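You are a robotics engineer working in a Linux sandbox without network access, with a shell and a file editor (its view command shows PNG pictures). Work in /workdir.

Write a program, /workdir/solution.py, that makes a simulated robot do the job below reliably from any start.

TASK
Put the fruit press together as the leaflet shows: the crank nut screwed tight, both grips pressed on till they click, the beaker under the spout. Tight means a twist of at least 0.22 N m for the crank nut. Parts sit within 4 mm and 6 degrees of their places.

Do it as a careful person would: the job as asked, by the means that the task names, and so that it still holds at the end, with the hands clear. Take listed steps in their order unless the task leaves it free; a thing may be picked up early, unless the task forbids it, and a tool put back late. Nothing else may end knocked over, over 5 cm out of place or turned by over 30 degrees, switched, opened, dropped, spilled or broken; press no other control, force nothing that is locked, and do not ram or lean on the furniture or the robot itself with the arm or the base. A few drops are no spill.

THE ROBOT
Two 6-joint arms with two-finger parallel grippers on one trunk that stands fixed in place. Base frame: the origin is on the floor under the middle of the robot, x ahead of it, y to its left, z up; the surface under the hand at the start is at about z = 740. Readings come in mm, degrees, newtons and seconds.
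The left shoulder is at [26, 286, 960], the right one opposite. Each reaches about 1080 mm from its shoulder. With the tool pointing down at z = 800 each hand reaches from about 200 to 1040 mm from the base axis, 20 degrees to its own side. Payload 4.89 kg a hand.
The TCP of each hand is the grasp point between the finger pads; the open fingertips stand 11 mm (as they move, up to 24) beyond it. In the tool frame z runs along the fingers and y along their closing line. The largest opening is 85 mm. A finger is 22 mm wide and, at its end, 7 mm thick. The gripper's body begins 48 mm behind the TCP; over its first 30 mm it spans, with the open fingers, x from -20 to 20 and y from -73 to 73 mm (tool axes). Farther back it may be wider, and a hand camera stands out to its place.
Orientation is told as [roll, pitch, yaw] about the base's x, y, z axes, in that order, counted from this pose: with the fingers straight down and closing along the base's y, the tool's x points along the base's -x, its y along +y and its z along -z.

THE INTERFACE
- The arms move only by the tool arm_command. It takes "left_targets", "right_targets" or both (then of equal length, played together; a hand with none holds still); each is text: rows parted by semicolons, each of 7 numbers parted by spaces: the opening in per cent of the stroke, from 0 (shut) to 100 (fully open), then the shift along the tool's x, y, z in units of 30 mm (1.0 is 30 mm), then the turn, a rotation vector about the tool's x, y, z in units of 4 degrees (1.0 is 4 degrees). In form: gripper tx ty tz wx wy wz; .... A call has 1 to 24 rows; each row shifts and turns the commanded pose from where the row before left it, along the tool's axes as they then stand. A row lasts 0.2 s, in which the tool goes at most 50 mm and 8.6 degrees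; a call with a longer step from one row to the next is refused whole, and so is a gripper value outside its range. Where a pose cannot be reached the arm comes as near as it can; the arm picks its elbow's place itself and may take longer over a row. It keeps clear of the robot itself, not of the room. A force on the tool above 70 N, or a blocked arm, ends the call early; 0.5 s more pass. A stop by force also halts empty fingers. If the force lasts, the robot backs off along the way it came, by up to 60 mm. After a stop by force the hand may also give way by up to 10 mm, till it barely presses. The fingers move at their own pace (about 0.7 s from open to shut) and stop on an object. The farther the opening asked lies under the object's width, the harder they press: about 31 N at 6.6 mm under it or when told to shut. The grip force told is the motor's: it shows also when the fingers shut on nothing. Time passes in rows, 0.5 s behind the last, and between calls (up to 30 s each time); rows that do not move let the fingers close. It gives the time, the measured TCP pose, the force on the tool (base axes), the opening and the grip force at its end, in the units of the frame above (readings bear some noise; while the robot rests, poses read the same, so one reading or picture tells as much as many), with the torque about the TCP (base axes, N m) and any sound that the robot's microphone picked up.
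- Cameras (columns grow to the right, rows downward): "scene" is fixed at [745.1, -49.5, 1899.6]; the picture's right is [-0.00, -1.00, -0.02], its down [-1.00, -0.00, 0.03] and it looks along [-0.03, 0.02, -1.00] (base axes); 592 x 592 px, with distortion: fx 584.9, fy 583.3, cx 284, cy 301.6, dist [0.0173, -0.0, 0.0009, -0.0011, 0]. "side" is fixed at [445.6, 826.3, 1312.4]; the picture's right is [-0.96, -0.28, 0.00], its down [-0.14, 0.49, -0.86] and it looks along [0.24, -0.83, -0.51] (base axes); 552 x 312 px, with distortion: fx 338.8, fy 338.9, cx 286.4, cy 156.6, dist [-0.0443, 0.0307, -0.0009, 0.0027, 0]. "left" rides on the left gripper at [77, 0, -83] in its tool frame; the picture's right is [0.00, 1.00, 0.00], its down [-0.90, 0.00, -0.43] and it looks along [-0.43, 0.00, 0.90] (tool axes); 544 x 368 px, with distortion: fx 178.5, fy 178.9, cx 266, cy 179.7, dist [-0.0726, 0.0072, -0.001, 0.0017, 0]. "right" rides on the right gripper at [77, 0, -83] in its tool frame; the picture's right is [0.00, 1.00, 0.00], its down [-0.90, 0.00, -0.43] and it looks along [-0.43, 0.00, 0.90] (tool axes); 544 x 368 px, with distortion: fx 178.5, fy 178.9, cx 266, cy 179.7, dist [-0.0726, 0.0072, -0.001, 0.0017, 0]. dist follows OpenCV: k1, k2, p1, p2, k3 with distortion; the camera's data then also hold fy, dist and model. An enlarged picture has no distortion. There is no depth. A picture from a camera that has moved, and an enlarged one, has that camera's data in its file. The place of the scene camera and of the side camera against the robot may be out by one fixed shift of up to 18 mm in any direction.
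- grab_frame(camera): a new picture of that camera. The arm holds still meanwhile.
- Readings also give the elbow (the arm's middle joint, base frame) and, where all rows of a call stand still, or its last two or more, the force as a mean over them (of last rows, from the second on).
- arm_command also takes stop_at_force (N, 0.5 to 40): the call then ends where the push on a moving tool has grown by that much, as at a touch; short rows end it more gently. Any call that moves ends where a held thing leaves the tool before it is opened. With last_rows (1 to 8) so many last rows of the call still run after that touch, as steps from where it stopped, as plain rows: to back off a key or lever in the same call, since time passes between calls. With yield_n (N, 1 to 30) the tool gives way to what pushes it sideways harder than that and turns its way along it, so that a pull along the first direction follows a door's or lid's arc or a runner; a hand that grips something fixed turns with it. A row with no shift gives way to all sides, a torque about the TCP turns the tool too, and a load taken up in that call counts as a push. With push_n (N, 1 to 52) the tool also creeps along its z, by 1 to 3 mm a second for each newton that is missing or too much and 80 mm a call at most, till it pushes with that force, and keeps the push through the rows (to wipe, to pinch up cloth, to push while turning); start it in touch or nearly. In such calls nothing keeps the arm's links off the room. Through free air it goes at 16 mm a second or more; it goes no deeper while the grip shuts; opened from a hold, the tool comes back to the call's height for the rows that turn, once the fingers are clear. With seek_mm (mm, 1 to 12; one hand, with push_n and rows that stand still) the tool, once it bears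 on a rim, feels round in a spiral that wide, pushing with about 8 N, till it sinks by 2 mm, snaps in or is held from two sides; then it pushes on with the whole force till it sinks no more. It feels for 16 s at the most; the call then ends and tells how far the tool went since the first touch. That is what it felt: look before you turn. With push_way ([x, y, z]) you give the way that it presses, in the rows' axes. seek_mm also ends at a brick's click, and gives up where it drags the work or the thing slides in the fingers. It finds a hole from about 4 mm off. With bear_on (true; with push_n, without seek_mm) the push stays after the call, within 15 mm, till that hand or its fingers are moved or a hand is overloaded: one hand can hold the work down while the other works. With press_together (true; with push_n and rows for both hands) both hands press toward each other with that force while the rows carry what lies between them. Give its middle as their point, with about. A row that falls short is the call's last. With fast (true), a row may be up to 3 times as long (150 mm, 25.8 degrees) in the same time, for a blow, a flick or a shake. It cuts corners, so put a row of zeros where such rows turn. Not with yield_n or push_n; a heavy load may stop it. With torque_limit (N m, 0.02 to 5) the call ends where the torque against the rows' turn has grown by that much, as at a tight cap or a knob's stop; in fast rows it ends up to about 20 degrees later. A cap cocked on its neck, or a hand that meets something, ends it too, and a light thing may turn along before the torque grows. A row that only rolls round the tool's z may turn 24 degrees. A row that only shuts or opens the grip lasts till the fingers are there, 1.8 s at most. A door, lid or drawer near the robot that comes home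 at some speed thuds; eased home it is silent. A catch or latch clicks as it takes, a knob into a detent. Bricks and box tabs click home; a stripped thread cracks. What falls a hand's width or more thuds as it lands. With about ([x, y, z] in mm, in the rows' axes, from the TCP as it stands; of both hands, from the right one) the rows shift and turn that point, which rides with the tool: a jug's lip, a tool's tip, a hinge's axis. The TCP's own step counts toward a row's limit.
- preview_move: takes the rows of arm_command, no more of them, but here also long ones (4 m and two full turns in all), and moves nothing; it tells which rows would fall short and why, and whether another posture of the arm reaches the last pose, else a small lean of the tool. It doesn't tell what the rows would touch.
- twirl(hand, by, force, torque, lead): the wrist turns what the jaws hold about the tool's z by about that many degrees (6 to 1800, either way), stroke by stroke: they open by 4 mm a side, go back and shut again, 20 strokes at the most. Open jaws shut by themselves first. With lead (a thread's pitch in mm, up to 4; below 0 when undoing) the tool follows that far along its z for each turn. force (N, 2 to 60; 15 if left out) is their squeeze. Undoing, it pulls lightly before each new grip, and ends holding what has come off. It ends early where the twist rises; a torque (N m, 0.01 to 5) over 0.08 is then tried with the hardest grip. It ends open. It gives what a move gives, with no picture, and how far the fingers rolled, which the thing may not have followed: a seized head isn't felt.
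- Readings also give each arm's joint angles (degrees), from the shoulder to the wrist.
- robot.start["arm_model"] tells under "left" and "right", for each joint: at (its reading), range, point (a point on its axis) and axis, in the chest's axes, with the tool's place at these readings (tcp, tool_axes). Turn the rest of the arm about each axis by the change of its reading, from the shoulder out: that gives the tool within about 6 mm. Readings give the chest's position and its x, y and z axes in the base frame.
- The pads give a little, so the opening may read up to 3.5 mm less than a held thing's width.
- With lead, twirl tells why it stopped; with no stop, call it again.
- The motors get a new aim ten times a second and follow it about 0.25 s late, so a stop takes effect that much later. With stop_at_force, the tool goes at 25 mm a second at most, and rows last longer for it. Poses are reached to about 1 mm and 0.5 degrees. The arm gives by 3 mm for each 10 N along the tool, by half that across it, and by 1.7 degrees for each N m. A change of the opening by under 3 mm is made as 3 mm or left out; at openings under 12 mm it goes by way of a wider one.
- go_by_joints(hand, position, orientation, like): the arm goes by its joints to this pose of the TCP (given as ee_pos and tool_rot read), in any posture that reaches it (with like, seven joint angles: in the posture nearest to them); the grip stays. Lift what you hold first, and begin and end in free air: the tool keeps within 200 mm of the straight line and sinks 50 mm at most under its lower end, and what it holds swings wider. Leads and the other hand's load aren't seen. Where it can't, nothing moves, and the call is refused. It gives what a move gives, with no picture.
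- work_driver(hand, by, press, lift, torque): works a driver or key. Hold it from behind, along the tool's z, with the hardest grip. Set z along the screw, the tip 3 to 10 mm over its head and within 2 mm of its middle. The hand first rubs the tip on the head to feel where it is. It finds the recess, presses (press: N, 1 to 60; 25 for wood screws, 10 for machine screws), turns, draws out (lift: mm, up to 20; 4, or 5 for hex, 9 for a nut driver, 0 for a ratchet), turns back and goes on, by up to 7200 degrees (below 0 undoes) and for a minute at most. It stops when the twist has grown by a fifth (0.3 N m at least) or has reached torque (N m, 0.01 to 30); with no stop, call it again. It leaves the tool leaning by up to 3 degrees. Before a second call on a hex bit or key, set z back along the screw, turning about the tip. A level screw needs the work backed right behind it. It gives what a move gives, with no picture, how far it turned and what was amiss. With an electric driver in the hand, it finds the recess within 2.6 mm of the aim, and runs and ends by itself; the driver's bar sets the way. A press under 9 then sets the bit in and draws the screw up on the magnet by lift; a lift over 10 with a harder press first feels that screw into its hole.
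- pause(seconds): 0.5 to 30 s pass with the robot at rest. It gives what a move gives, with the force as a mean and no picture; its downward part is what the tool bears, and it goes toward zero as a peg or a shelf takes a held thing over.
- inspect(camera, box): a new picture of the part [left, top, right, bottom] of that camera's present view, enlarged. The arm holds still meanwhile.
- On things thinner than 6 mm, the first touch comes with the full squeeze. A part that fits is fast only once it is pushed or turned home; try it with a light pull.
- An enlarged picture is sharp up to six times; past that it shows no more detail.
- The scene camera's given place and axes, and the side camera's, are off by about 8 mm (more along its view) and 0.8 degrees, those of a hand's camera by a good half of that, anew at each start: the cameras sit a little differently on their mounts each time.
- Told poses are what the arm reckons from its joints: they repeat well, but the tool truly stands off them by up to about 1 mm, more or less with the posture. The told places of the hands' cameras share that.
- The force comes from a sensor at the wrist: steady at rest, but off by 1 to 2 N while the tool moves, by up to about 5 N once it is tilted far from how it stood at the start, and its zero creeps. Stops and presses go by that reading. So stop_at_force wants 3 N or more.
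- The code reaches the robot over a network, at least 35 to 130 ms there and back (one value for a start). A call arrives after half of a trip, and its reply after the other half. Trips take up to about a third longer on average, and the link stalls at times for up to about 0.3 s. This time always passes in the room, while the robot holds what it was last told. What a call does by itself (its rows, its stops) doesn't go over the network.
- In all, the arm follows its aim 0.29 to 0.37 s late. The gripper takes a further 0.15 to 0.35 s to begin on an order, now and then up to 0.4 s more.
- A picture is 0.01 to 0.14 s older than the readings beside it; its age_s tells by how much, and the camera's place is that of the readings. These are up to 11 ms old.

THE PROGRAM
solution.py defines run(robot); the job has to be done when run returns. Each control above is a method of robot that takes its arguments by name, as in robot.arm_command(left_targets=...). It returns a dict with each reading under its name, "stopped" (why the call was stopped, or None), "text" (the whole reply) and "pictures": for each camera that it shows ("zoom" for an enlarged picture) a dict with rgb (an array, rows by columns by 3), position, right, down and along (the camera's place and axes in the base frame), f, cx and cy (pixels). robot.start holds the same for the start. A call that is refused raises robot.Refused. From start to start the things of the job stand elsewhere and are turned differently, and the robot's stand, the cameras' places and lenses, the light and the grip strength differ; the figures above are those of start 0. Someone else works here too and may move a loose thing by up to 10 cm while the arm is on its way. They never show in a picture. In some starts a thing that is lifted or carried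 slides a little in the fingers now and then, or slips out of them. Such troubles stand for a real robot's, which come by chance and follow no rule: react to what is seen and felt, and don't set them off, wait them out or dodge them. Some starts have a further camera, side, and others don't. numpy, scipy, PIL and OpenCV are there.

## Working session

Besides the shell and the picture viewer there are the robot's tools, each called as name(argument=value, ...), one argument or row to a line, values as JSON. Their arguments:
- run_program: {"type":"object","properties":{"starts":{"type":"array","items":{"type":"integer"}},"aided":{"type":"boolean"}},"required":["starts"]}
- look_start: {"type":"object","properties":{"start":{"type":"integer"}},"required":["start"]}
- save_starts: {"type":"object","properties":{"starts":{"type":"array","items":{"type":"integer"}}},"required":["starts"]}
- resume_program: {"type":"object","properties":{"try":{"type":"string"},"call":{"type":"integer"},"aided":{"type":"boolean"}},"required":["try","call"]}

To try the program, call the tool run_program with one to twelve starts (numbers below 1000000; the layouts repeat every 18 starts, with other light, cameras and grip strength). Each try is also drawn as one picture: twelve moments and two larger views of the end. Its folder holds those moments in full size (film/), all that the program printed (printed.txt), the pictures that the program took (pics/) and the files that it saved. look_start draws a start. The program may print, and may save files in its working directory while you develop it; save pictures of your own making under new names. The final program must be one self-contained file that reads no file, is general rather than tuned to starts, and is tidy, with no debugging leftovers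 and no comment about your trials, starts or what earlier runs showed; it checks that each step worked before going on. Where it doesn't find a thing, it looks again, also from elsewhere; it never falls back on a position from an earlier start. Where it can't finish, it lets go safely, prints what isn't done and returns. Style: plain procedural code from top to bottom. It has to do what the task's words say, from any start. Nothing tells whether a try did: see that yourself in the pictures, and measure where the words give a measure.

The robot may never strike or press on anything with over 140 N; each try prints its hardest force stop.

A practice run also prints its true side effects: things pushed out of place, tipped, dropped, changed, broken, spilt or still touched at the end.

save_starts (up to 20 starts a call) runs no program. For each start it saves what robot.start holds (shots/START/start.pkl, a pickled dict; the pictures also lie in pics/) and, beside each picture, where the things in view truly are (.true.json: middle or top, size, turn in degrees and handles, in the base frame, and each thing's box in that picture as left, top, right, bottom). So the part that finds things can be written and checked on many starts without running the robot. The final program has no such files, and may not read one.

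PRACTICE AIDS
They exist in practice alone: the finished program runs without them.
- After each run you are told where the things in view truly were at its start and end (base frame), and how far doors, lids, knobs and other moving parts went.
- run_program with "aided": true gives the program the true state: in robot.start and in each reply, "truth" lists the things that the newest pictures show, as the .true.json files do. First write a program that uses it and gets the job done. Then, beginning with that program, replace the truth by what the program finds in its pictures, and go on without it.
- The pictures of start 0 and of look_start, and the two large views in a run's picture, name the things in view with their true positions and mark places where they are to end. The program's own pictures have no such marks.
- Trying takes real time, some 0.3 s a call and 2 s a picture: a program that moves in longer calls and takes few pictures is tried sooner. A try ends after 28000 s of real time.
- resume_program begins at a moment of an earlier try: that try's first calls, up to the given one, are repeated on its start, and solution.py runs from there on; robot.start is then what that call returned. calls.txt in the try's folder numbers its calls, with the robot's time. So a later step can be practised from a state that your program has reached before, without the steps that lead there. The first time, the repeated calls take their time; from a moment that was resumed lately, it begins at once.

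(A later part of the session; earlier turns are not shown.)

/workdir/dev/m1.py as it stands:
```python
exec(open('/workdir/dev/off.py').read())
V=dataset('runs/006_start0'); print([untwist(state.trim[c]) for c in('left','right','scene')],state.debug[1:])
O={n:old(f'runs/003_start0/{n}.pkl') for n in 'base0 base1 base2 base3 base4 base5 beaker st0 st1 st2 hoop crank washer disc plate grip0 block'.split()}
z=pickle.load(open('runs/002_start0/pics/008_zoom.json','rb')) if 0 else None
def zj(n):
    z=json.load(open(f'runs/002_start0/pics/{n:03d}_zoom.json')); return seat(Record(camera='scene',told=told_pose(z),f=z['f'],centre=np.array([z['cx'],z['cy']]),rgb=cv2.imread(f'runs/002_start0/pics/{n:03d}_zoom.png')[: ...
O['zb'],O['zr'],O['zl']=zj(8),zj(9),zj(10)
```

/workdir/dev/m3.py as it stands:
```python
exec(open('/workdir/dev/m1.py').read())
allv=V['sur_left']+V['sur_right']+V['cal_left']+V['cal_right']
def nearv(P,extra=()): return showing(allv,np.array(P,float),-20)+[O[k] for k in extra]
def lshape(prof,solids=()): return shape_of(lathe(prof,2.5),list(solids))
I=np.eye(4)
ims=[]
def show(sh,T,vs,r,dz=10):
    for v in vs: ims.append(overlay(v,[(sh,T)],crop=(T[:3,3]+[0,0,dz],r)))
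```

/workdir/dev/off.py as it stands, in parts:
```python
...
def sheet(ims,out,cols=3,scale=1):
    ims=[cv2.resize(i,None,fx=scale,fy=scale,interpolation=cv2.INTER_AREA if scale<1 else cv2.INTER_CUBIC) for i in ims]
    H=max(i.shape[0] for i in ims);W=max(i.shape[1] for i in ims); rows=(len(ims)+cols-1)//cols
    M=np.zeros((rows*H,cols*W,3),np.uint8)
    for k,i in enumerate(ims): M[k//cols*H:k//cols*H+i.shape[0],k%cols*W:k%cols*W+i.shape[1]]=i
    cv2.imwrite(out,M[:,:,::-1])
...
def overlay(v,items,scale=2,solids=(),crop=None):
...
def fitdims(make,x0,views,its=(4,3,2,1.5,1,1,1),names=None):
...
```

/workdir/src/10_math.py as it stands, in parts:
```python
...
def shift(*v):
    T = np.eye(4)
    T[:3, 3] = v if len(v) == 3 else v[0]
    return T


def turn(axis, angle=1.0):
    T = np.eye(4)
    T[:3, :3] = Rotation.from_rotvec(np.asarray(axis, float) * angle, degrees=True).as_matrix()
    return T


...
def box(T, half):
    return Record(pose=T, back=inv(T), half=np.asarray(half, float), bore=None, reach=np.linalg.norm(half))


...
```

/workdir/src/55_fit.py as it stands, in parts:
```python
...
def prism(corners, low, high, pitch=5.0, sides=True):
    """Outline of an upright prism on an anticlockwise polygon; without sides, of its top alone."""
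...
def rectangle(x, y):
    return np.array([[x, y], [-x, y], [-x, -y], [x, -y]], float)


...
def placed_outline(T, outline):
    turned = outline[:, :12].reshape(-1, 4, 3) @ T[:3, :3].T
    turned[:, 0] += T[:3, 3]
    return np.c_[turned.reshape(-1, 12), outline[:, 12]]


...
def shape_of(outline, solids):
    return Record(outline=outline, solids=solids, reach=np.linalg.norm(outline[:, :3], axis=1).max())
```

View /workdir/tmp/a.png

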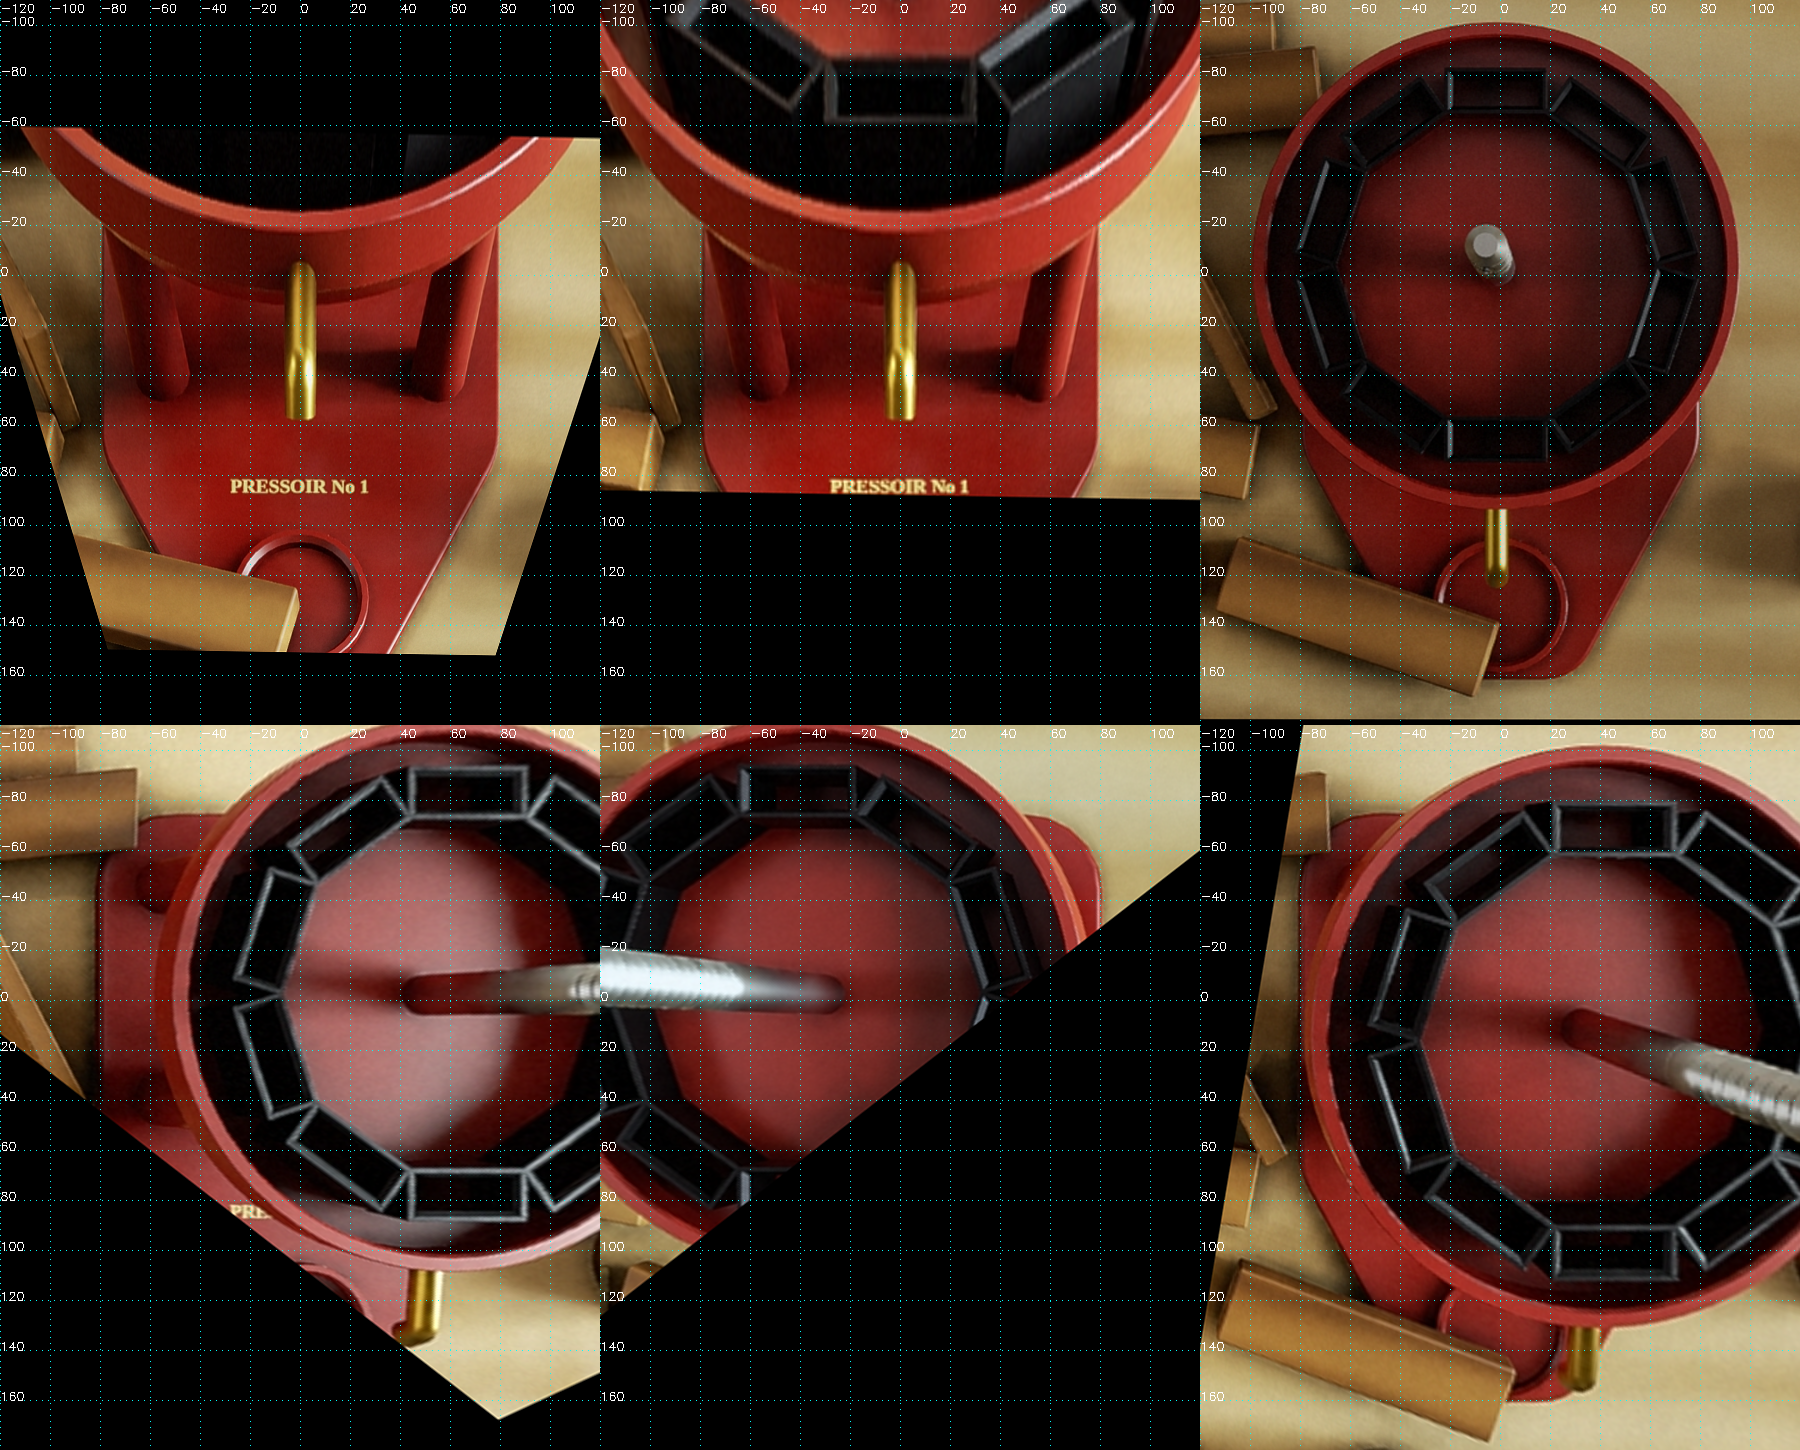

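View /workdir/tmp/b.png

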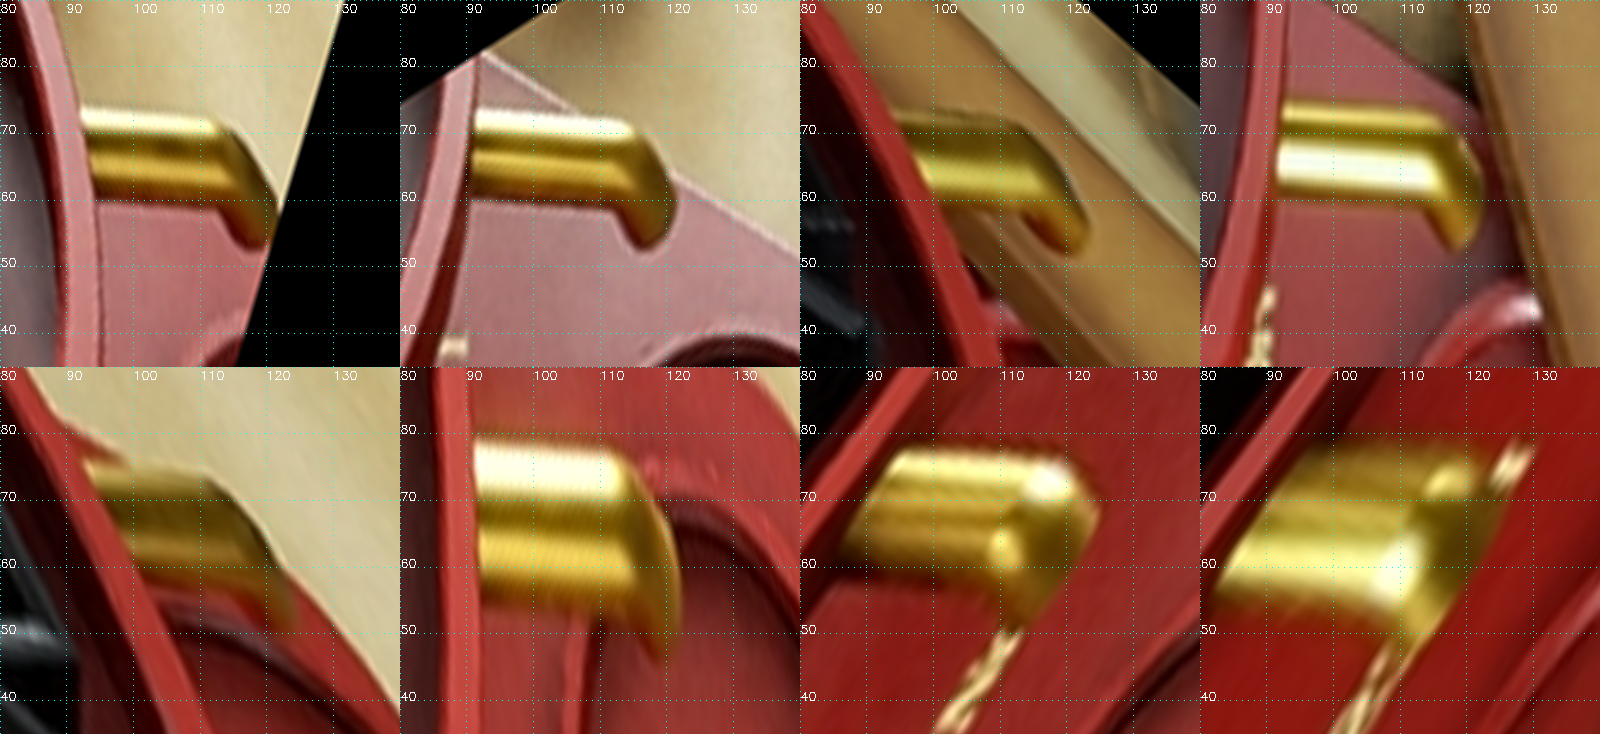

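```bash
cd /workdir; cat > dev/t1.py <<'E'
exec(open('/workdir/dev/m3.py').read())
def mk(x):
    bx,by,x0,dx,y0,dy,a,b,h,w=x[4:]
    o=[prism(rectangle(bx,by),-12,0,10)]; so=[box(shift(0,0,-6),[bx,by,6])]
    for i in range(2):
        for j in range(5):
            T=shift(x0+i*dx,y0+j*dy,0); o+=[placed_outline(T,prism(rectangle(a,b),0,h,4)),placed_outline(T,prism(rectangle(a-w,b-w),0,h,4,False))]; so+=[box(T@shift(0,0,h/2),[a,b,h/2])]
    return shape_of(np.vstack(o),so),shift(x[:3])@turn(Z,x[3])
vs=V['sur_left']+V['sur_right']+[O['st0'],O['st1'],O['st2'],O['beaker']]
x=fitdims(mk,[745,-20,752.5,0,170,420,-115,70,140,62.5,10,22.5,16,2],vs,(6,5,4,3,2,2,1,1,1)); print('board',x)
sheet([overlay(v,[mk(x)],2) for k,v in enumerate([O['st0'],O['beaker'],V['scene'][2],V['scene'][3]])],'tmp/c.png',2,0.8)
E
time python3 dev/t1.py
```

```text
[array([ 0.23,  4.37,  2.48, -0.59, -0.38,  0.36]), array([-0.16,  1.63, -5.87,  0.08,  0.31, -0.31]), array([ -2.21,   2.35, -18.13,   0.16,   0.8 ,   0.1 ])] (array([[0.35, 0.31, 0.27, 0.05, 0.05, 0.03],
       [0.42, 0.41, 0.28, 0.06, 0.06, 0.04],
       [1.48, 2.26, 0.66, 0.11, 0.07, 0.03]]), np.float64(0.4301635402096923), 698)
board [ 745.36  -26.08  751.07   -0.06  169.8   423.27 -115.83   71.9   148.7    61.82    8.28   21.58   17.27    0.39]
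real	0m8.222s
user	0m11.043s
sys	0m0.405s
```

View /workdir/tmp/c.png

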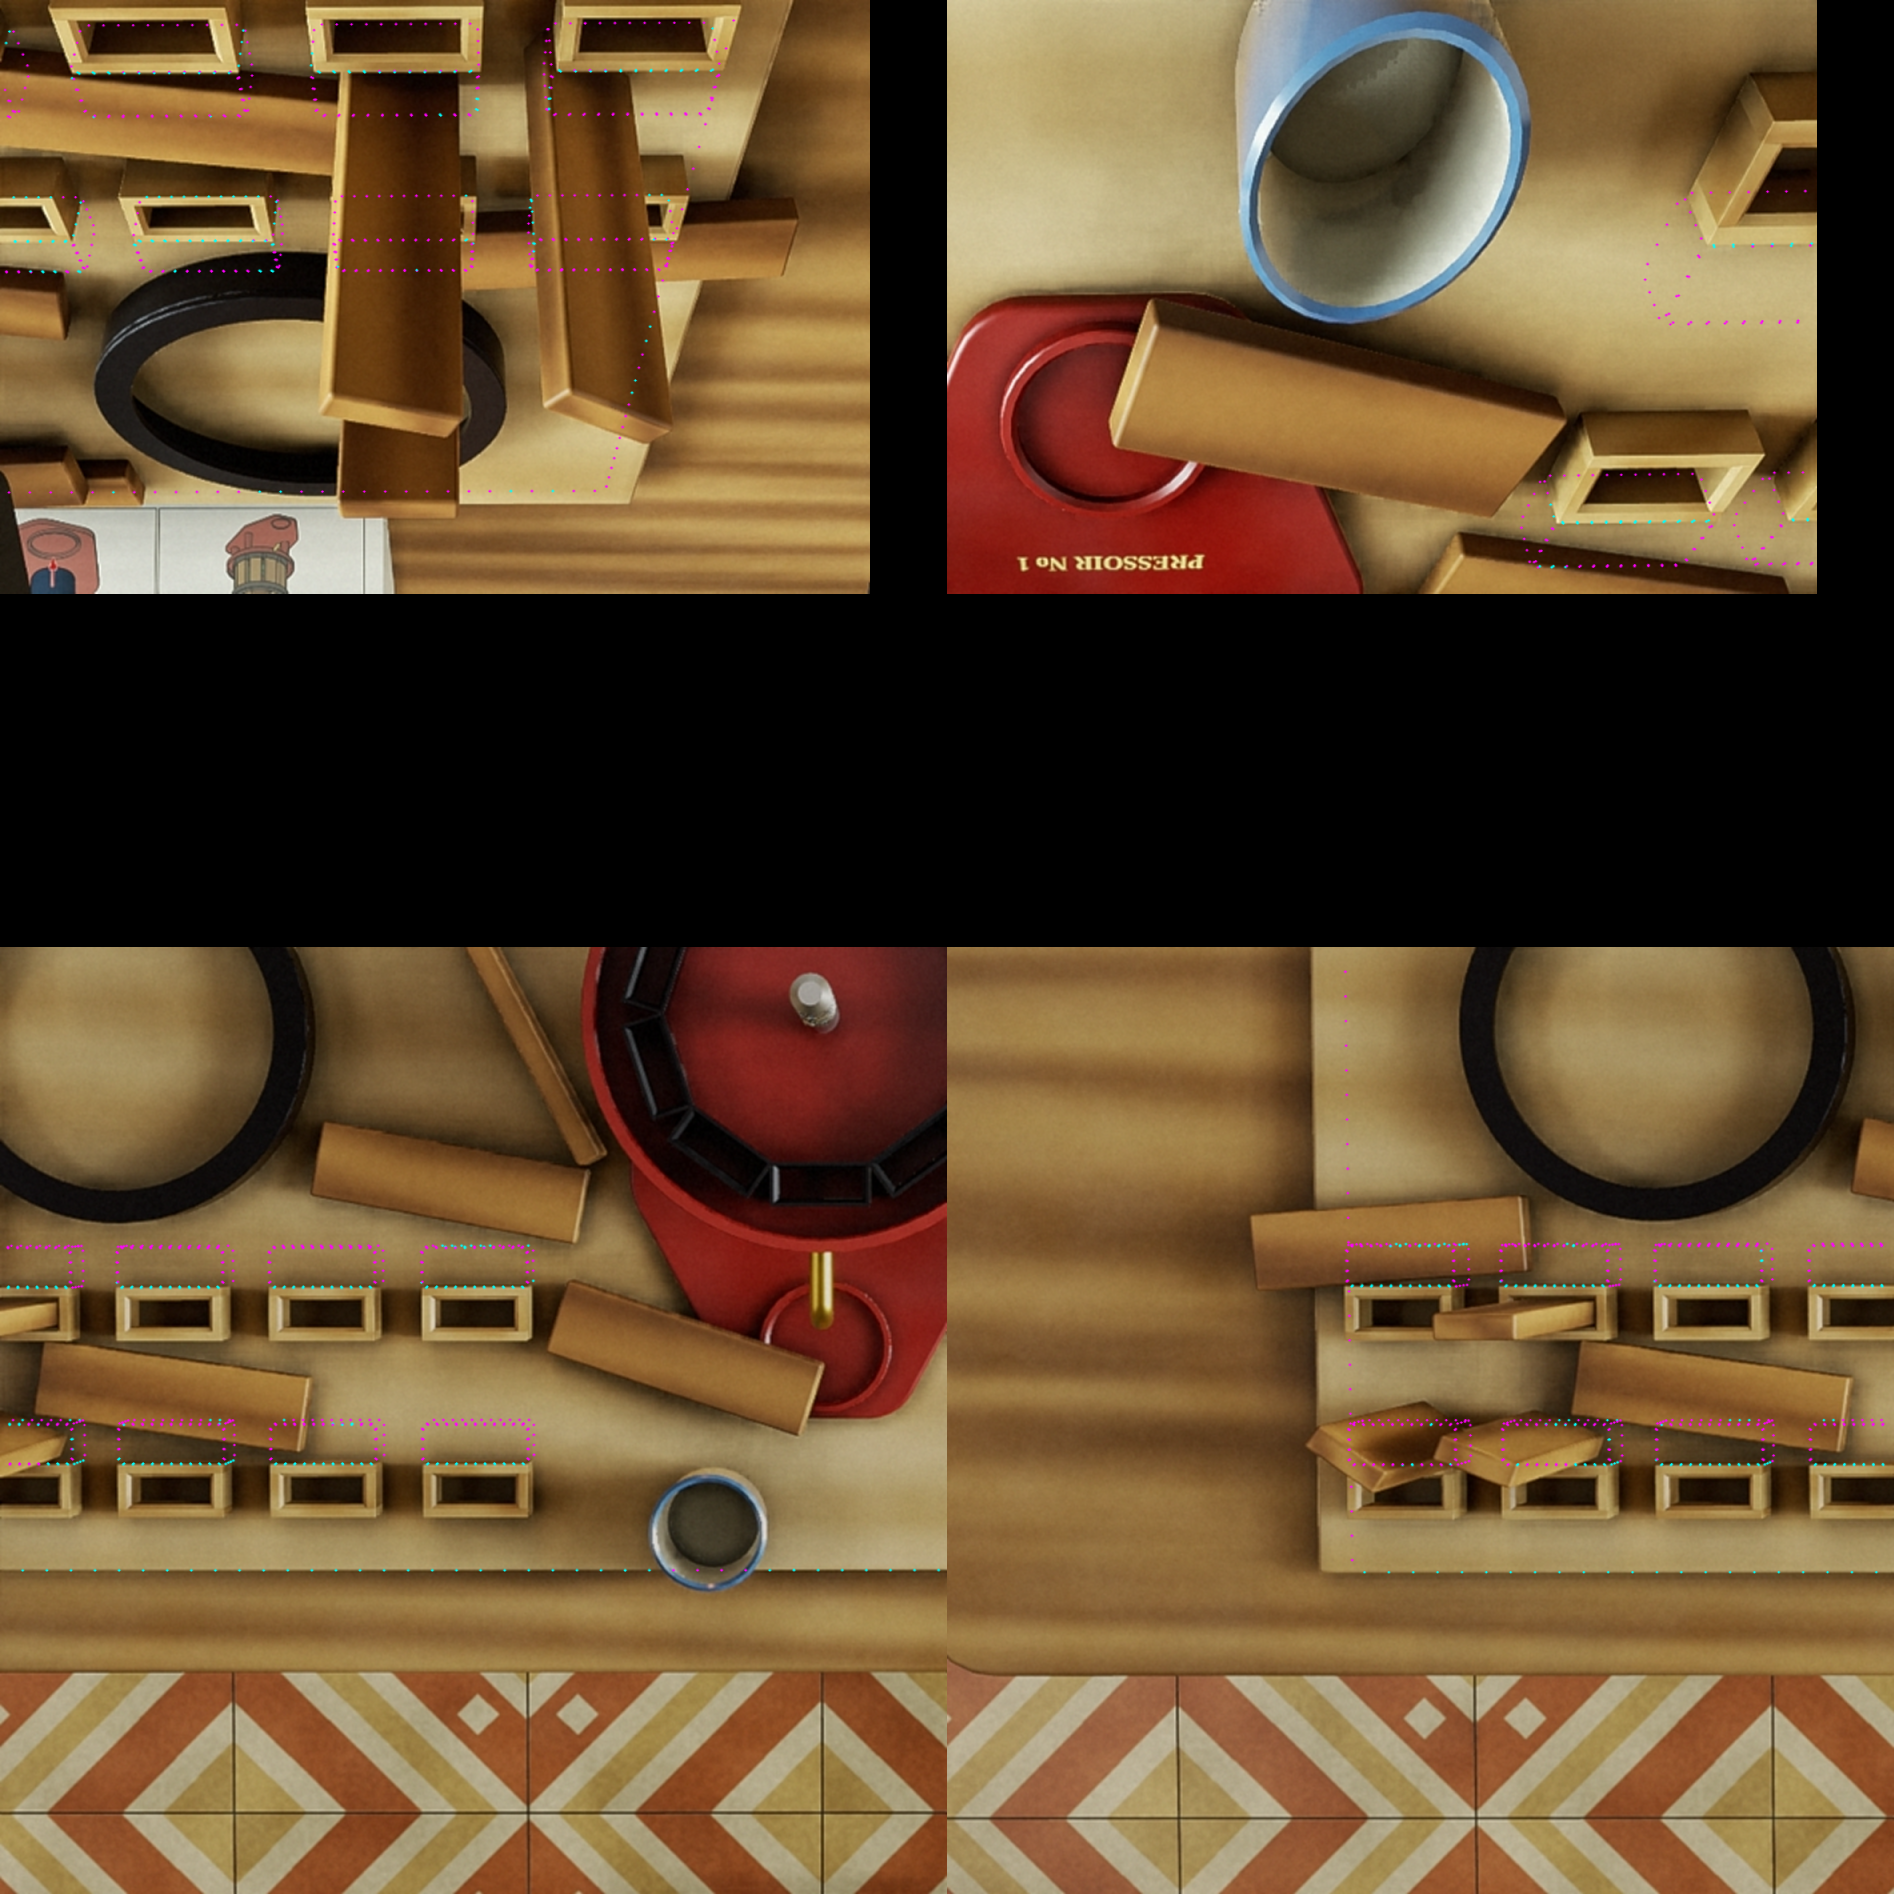

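```bash
cd /workdir; sed -i 's/\[745,-20,752.5,0,170,420,-115,70,140,62.5,10,22.5,16,2\],vs,(6,5,4,3,2,2,1,1,1)/[745,-20,752.5,0,170,430,-134,72,142,62,10,22.5,16,2],vs,(3,2,2,1,1,1)/; s/sheet(\[overlay.*/sheet([overlay(v,[mk(x)],2) for k,v in enumerate([O["st0"],O["beaker"]])],"tmp\/c.png",2,0.8)/' dev/t1.py; python3 dev/t1.py
```

```text
[array([ 0.23,  4.37,  2.48, -0.59, -0.38,  0.36]), array([-0.16,  1.63, -5.87,  0.08,  0.31, -0.31]), array([ -2.21,   2.35, -18.13,   0.16,   0.8 ,   0.1 ])] (array([[0.35, 0.31, 0.27, 0.05, 0.05, 0.03],
       [0.42, 0.41, 0.28, 0.06, 0.06, 0.04],
       [1.48, 2.26, 0.66, 0.11, 0.07, 0.03]]), np.float64(0.4301635402096923), 698)
board [ 744.91  -19.48  752.8    -0.07  169.19  430.09 -134.55   72.    140.34   62.07   10.89   23.11   15.96    3.8 ]
```

View /workdir/tmp/c.png

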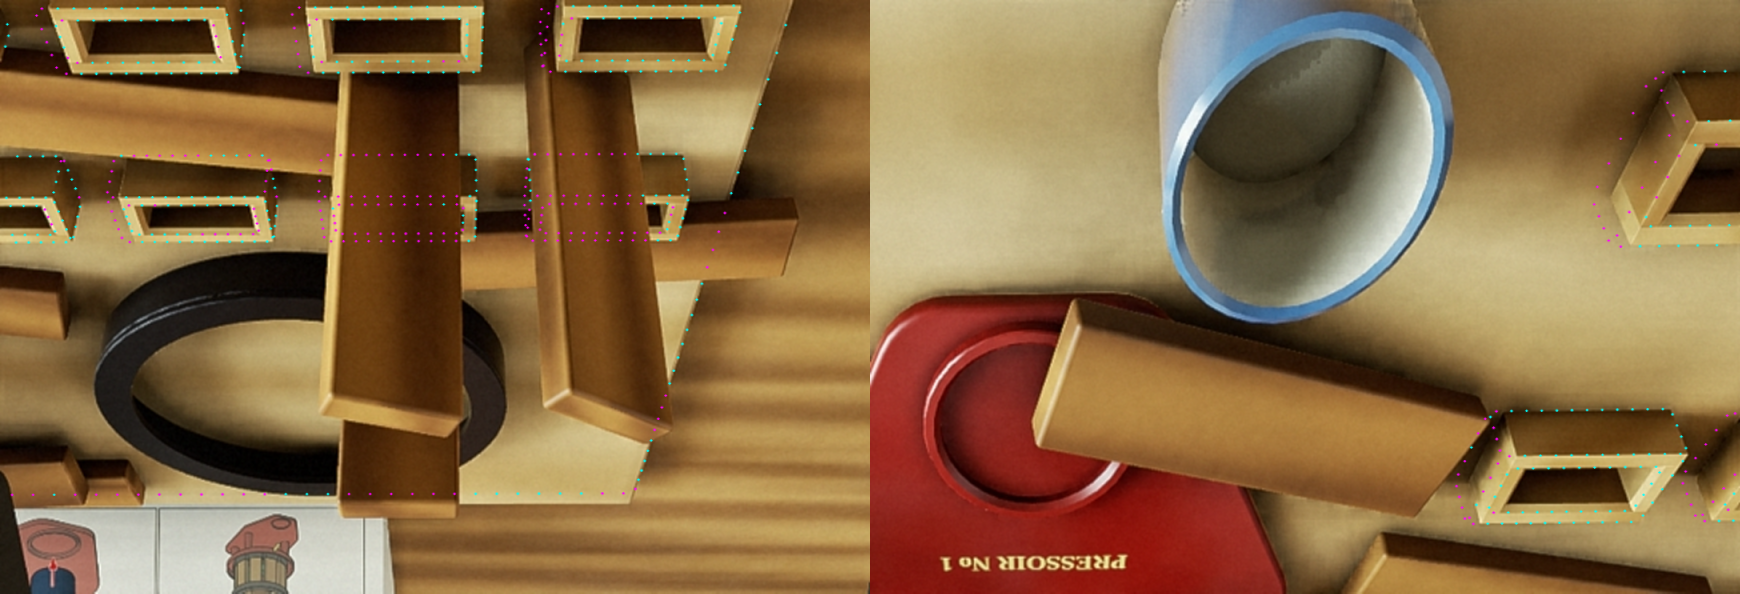

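```bash
cd /workdir; sed -i 's/\[745,-20,752.5,0,170,430,-134,72,142,62,10,22.5,16,2\],vs,(3,2,2,1,1,1)/[750,-19.5,752.8,0,175,430,-139.6,72,142,62,11,21.5,16,3.8],vs,(2,1,1,1)/' dev/t1.py; python3 dev/t1.py
```

```text
[array([ 0.23,  4.37,  2.48, -0.59, -0.38,  0.36]), array([-0.16,  1.63, -5.87,  0.08,  0.31, -0.31]), array([ -2.21,   2.35, -18.13,   0.16,   0.8 ,   0.1 ])] (array([[0.35, 0.31, 0.27, 0.05, 0.05, 0.03],
       [0.42, 0.41, 0.28, 0.06, 0.06, 0.04],
       [1.48, 2.26, 0.66, 0.11, 0.07, 0.03]]), np.float64(0.4301635402096923), 698)
board [ 750.21  -19.48  752.85   -0.03  174.72  430.06 -139.73   71.98  142.19   62.     10.93   21.39   15.92    3.96]
```

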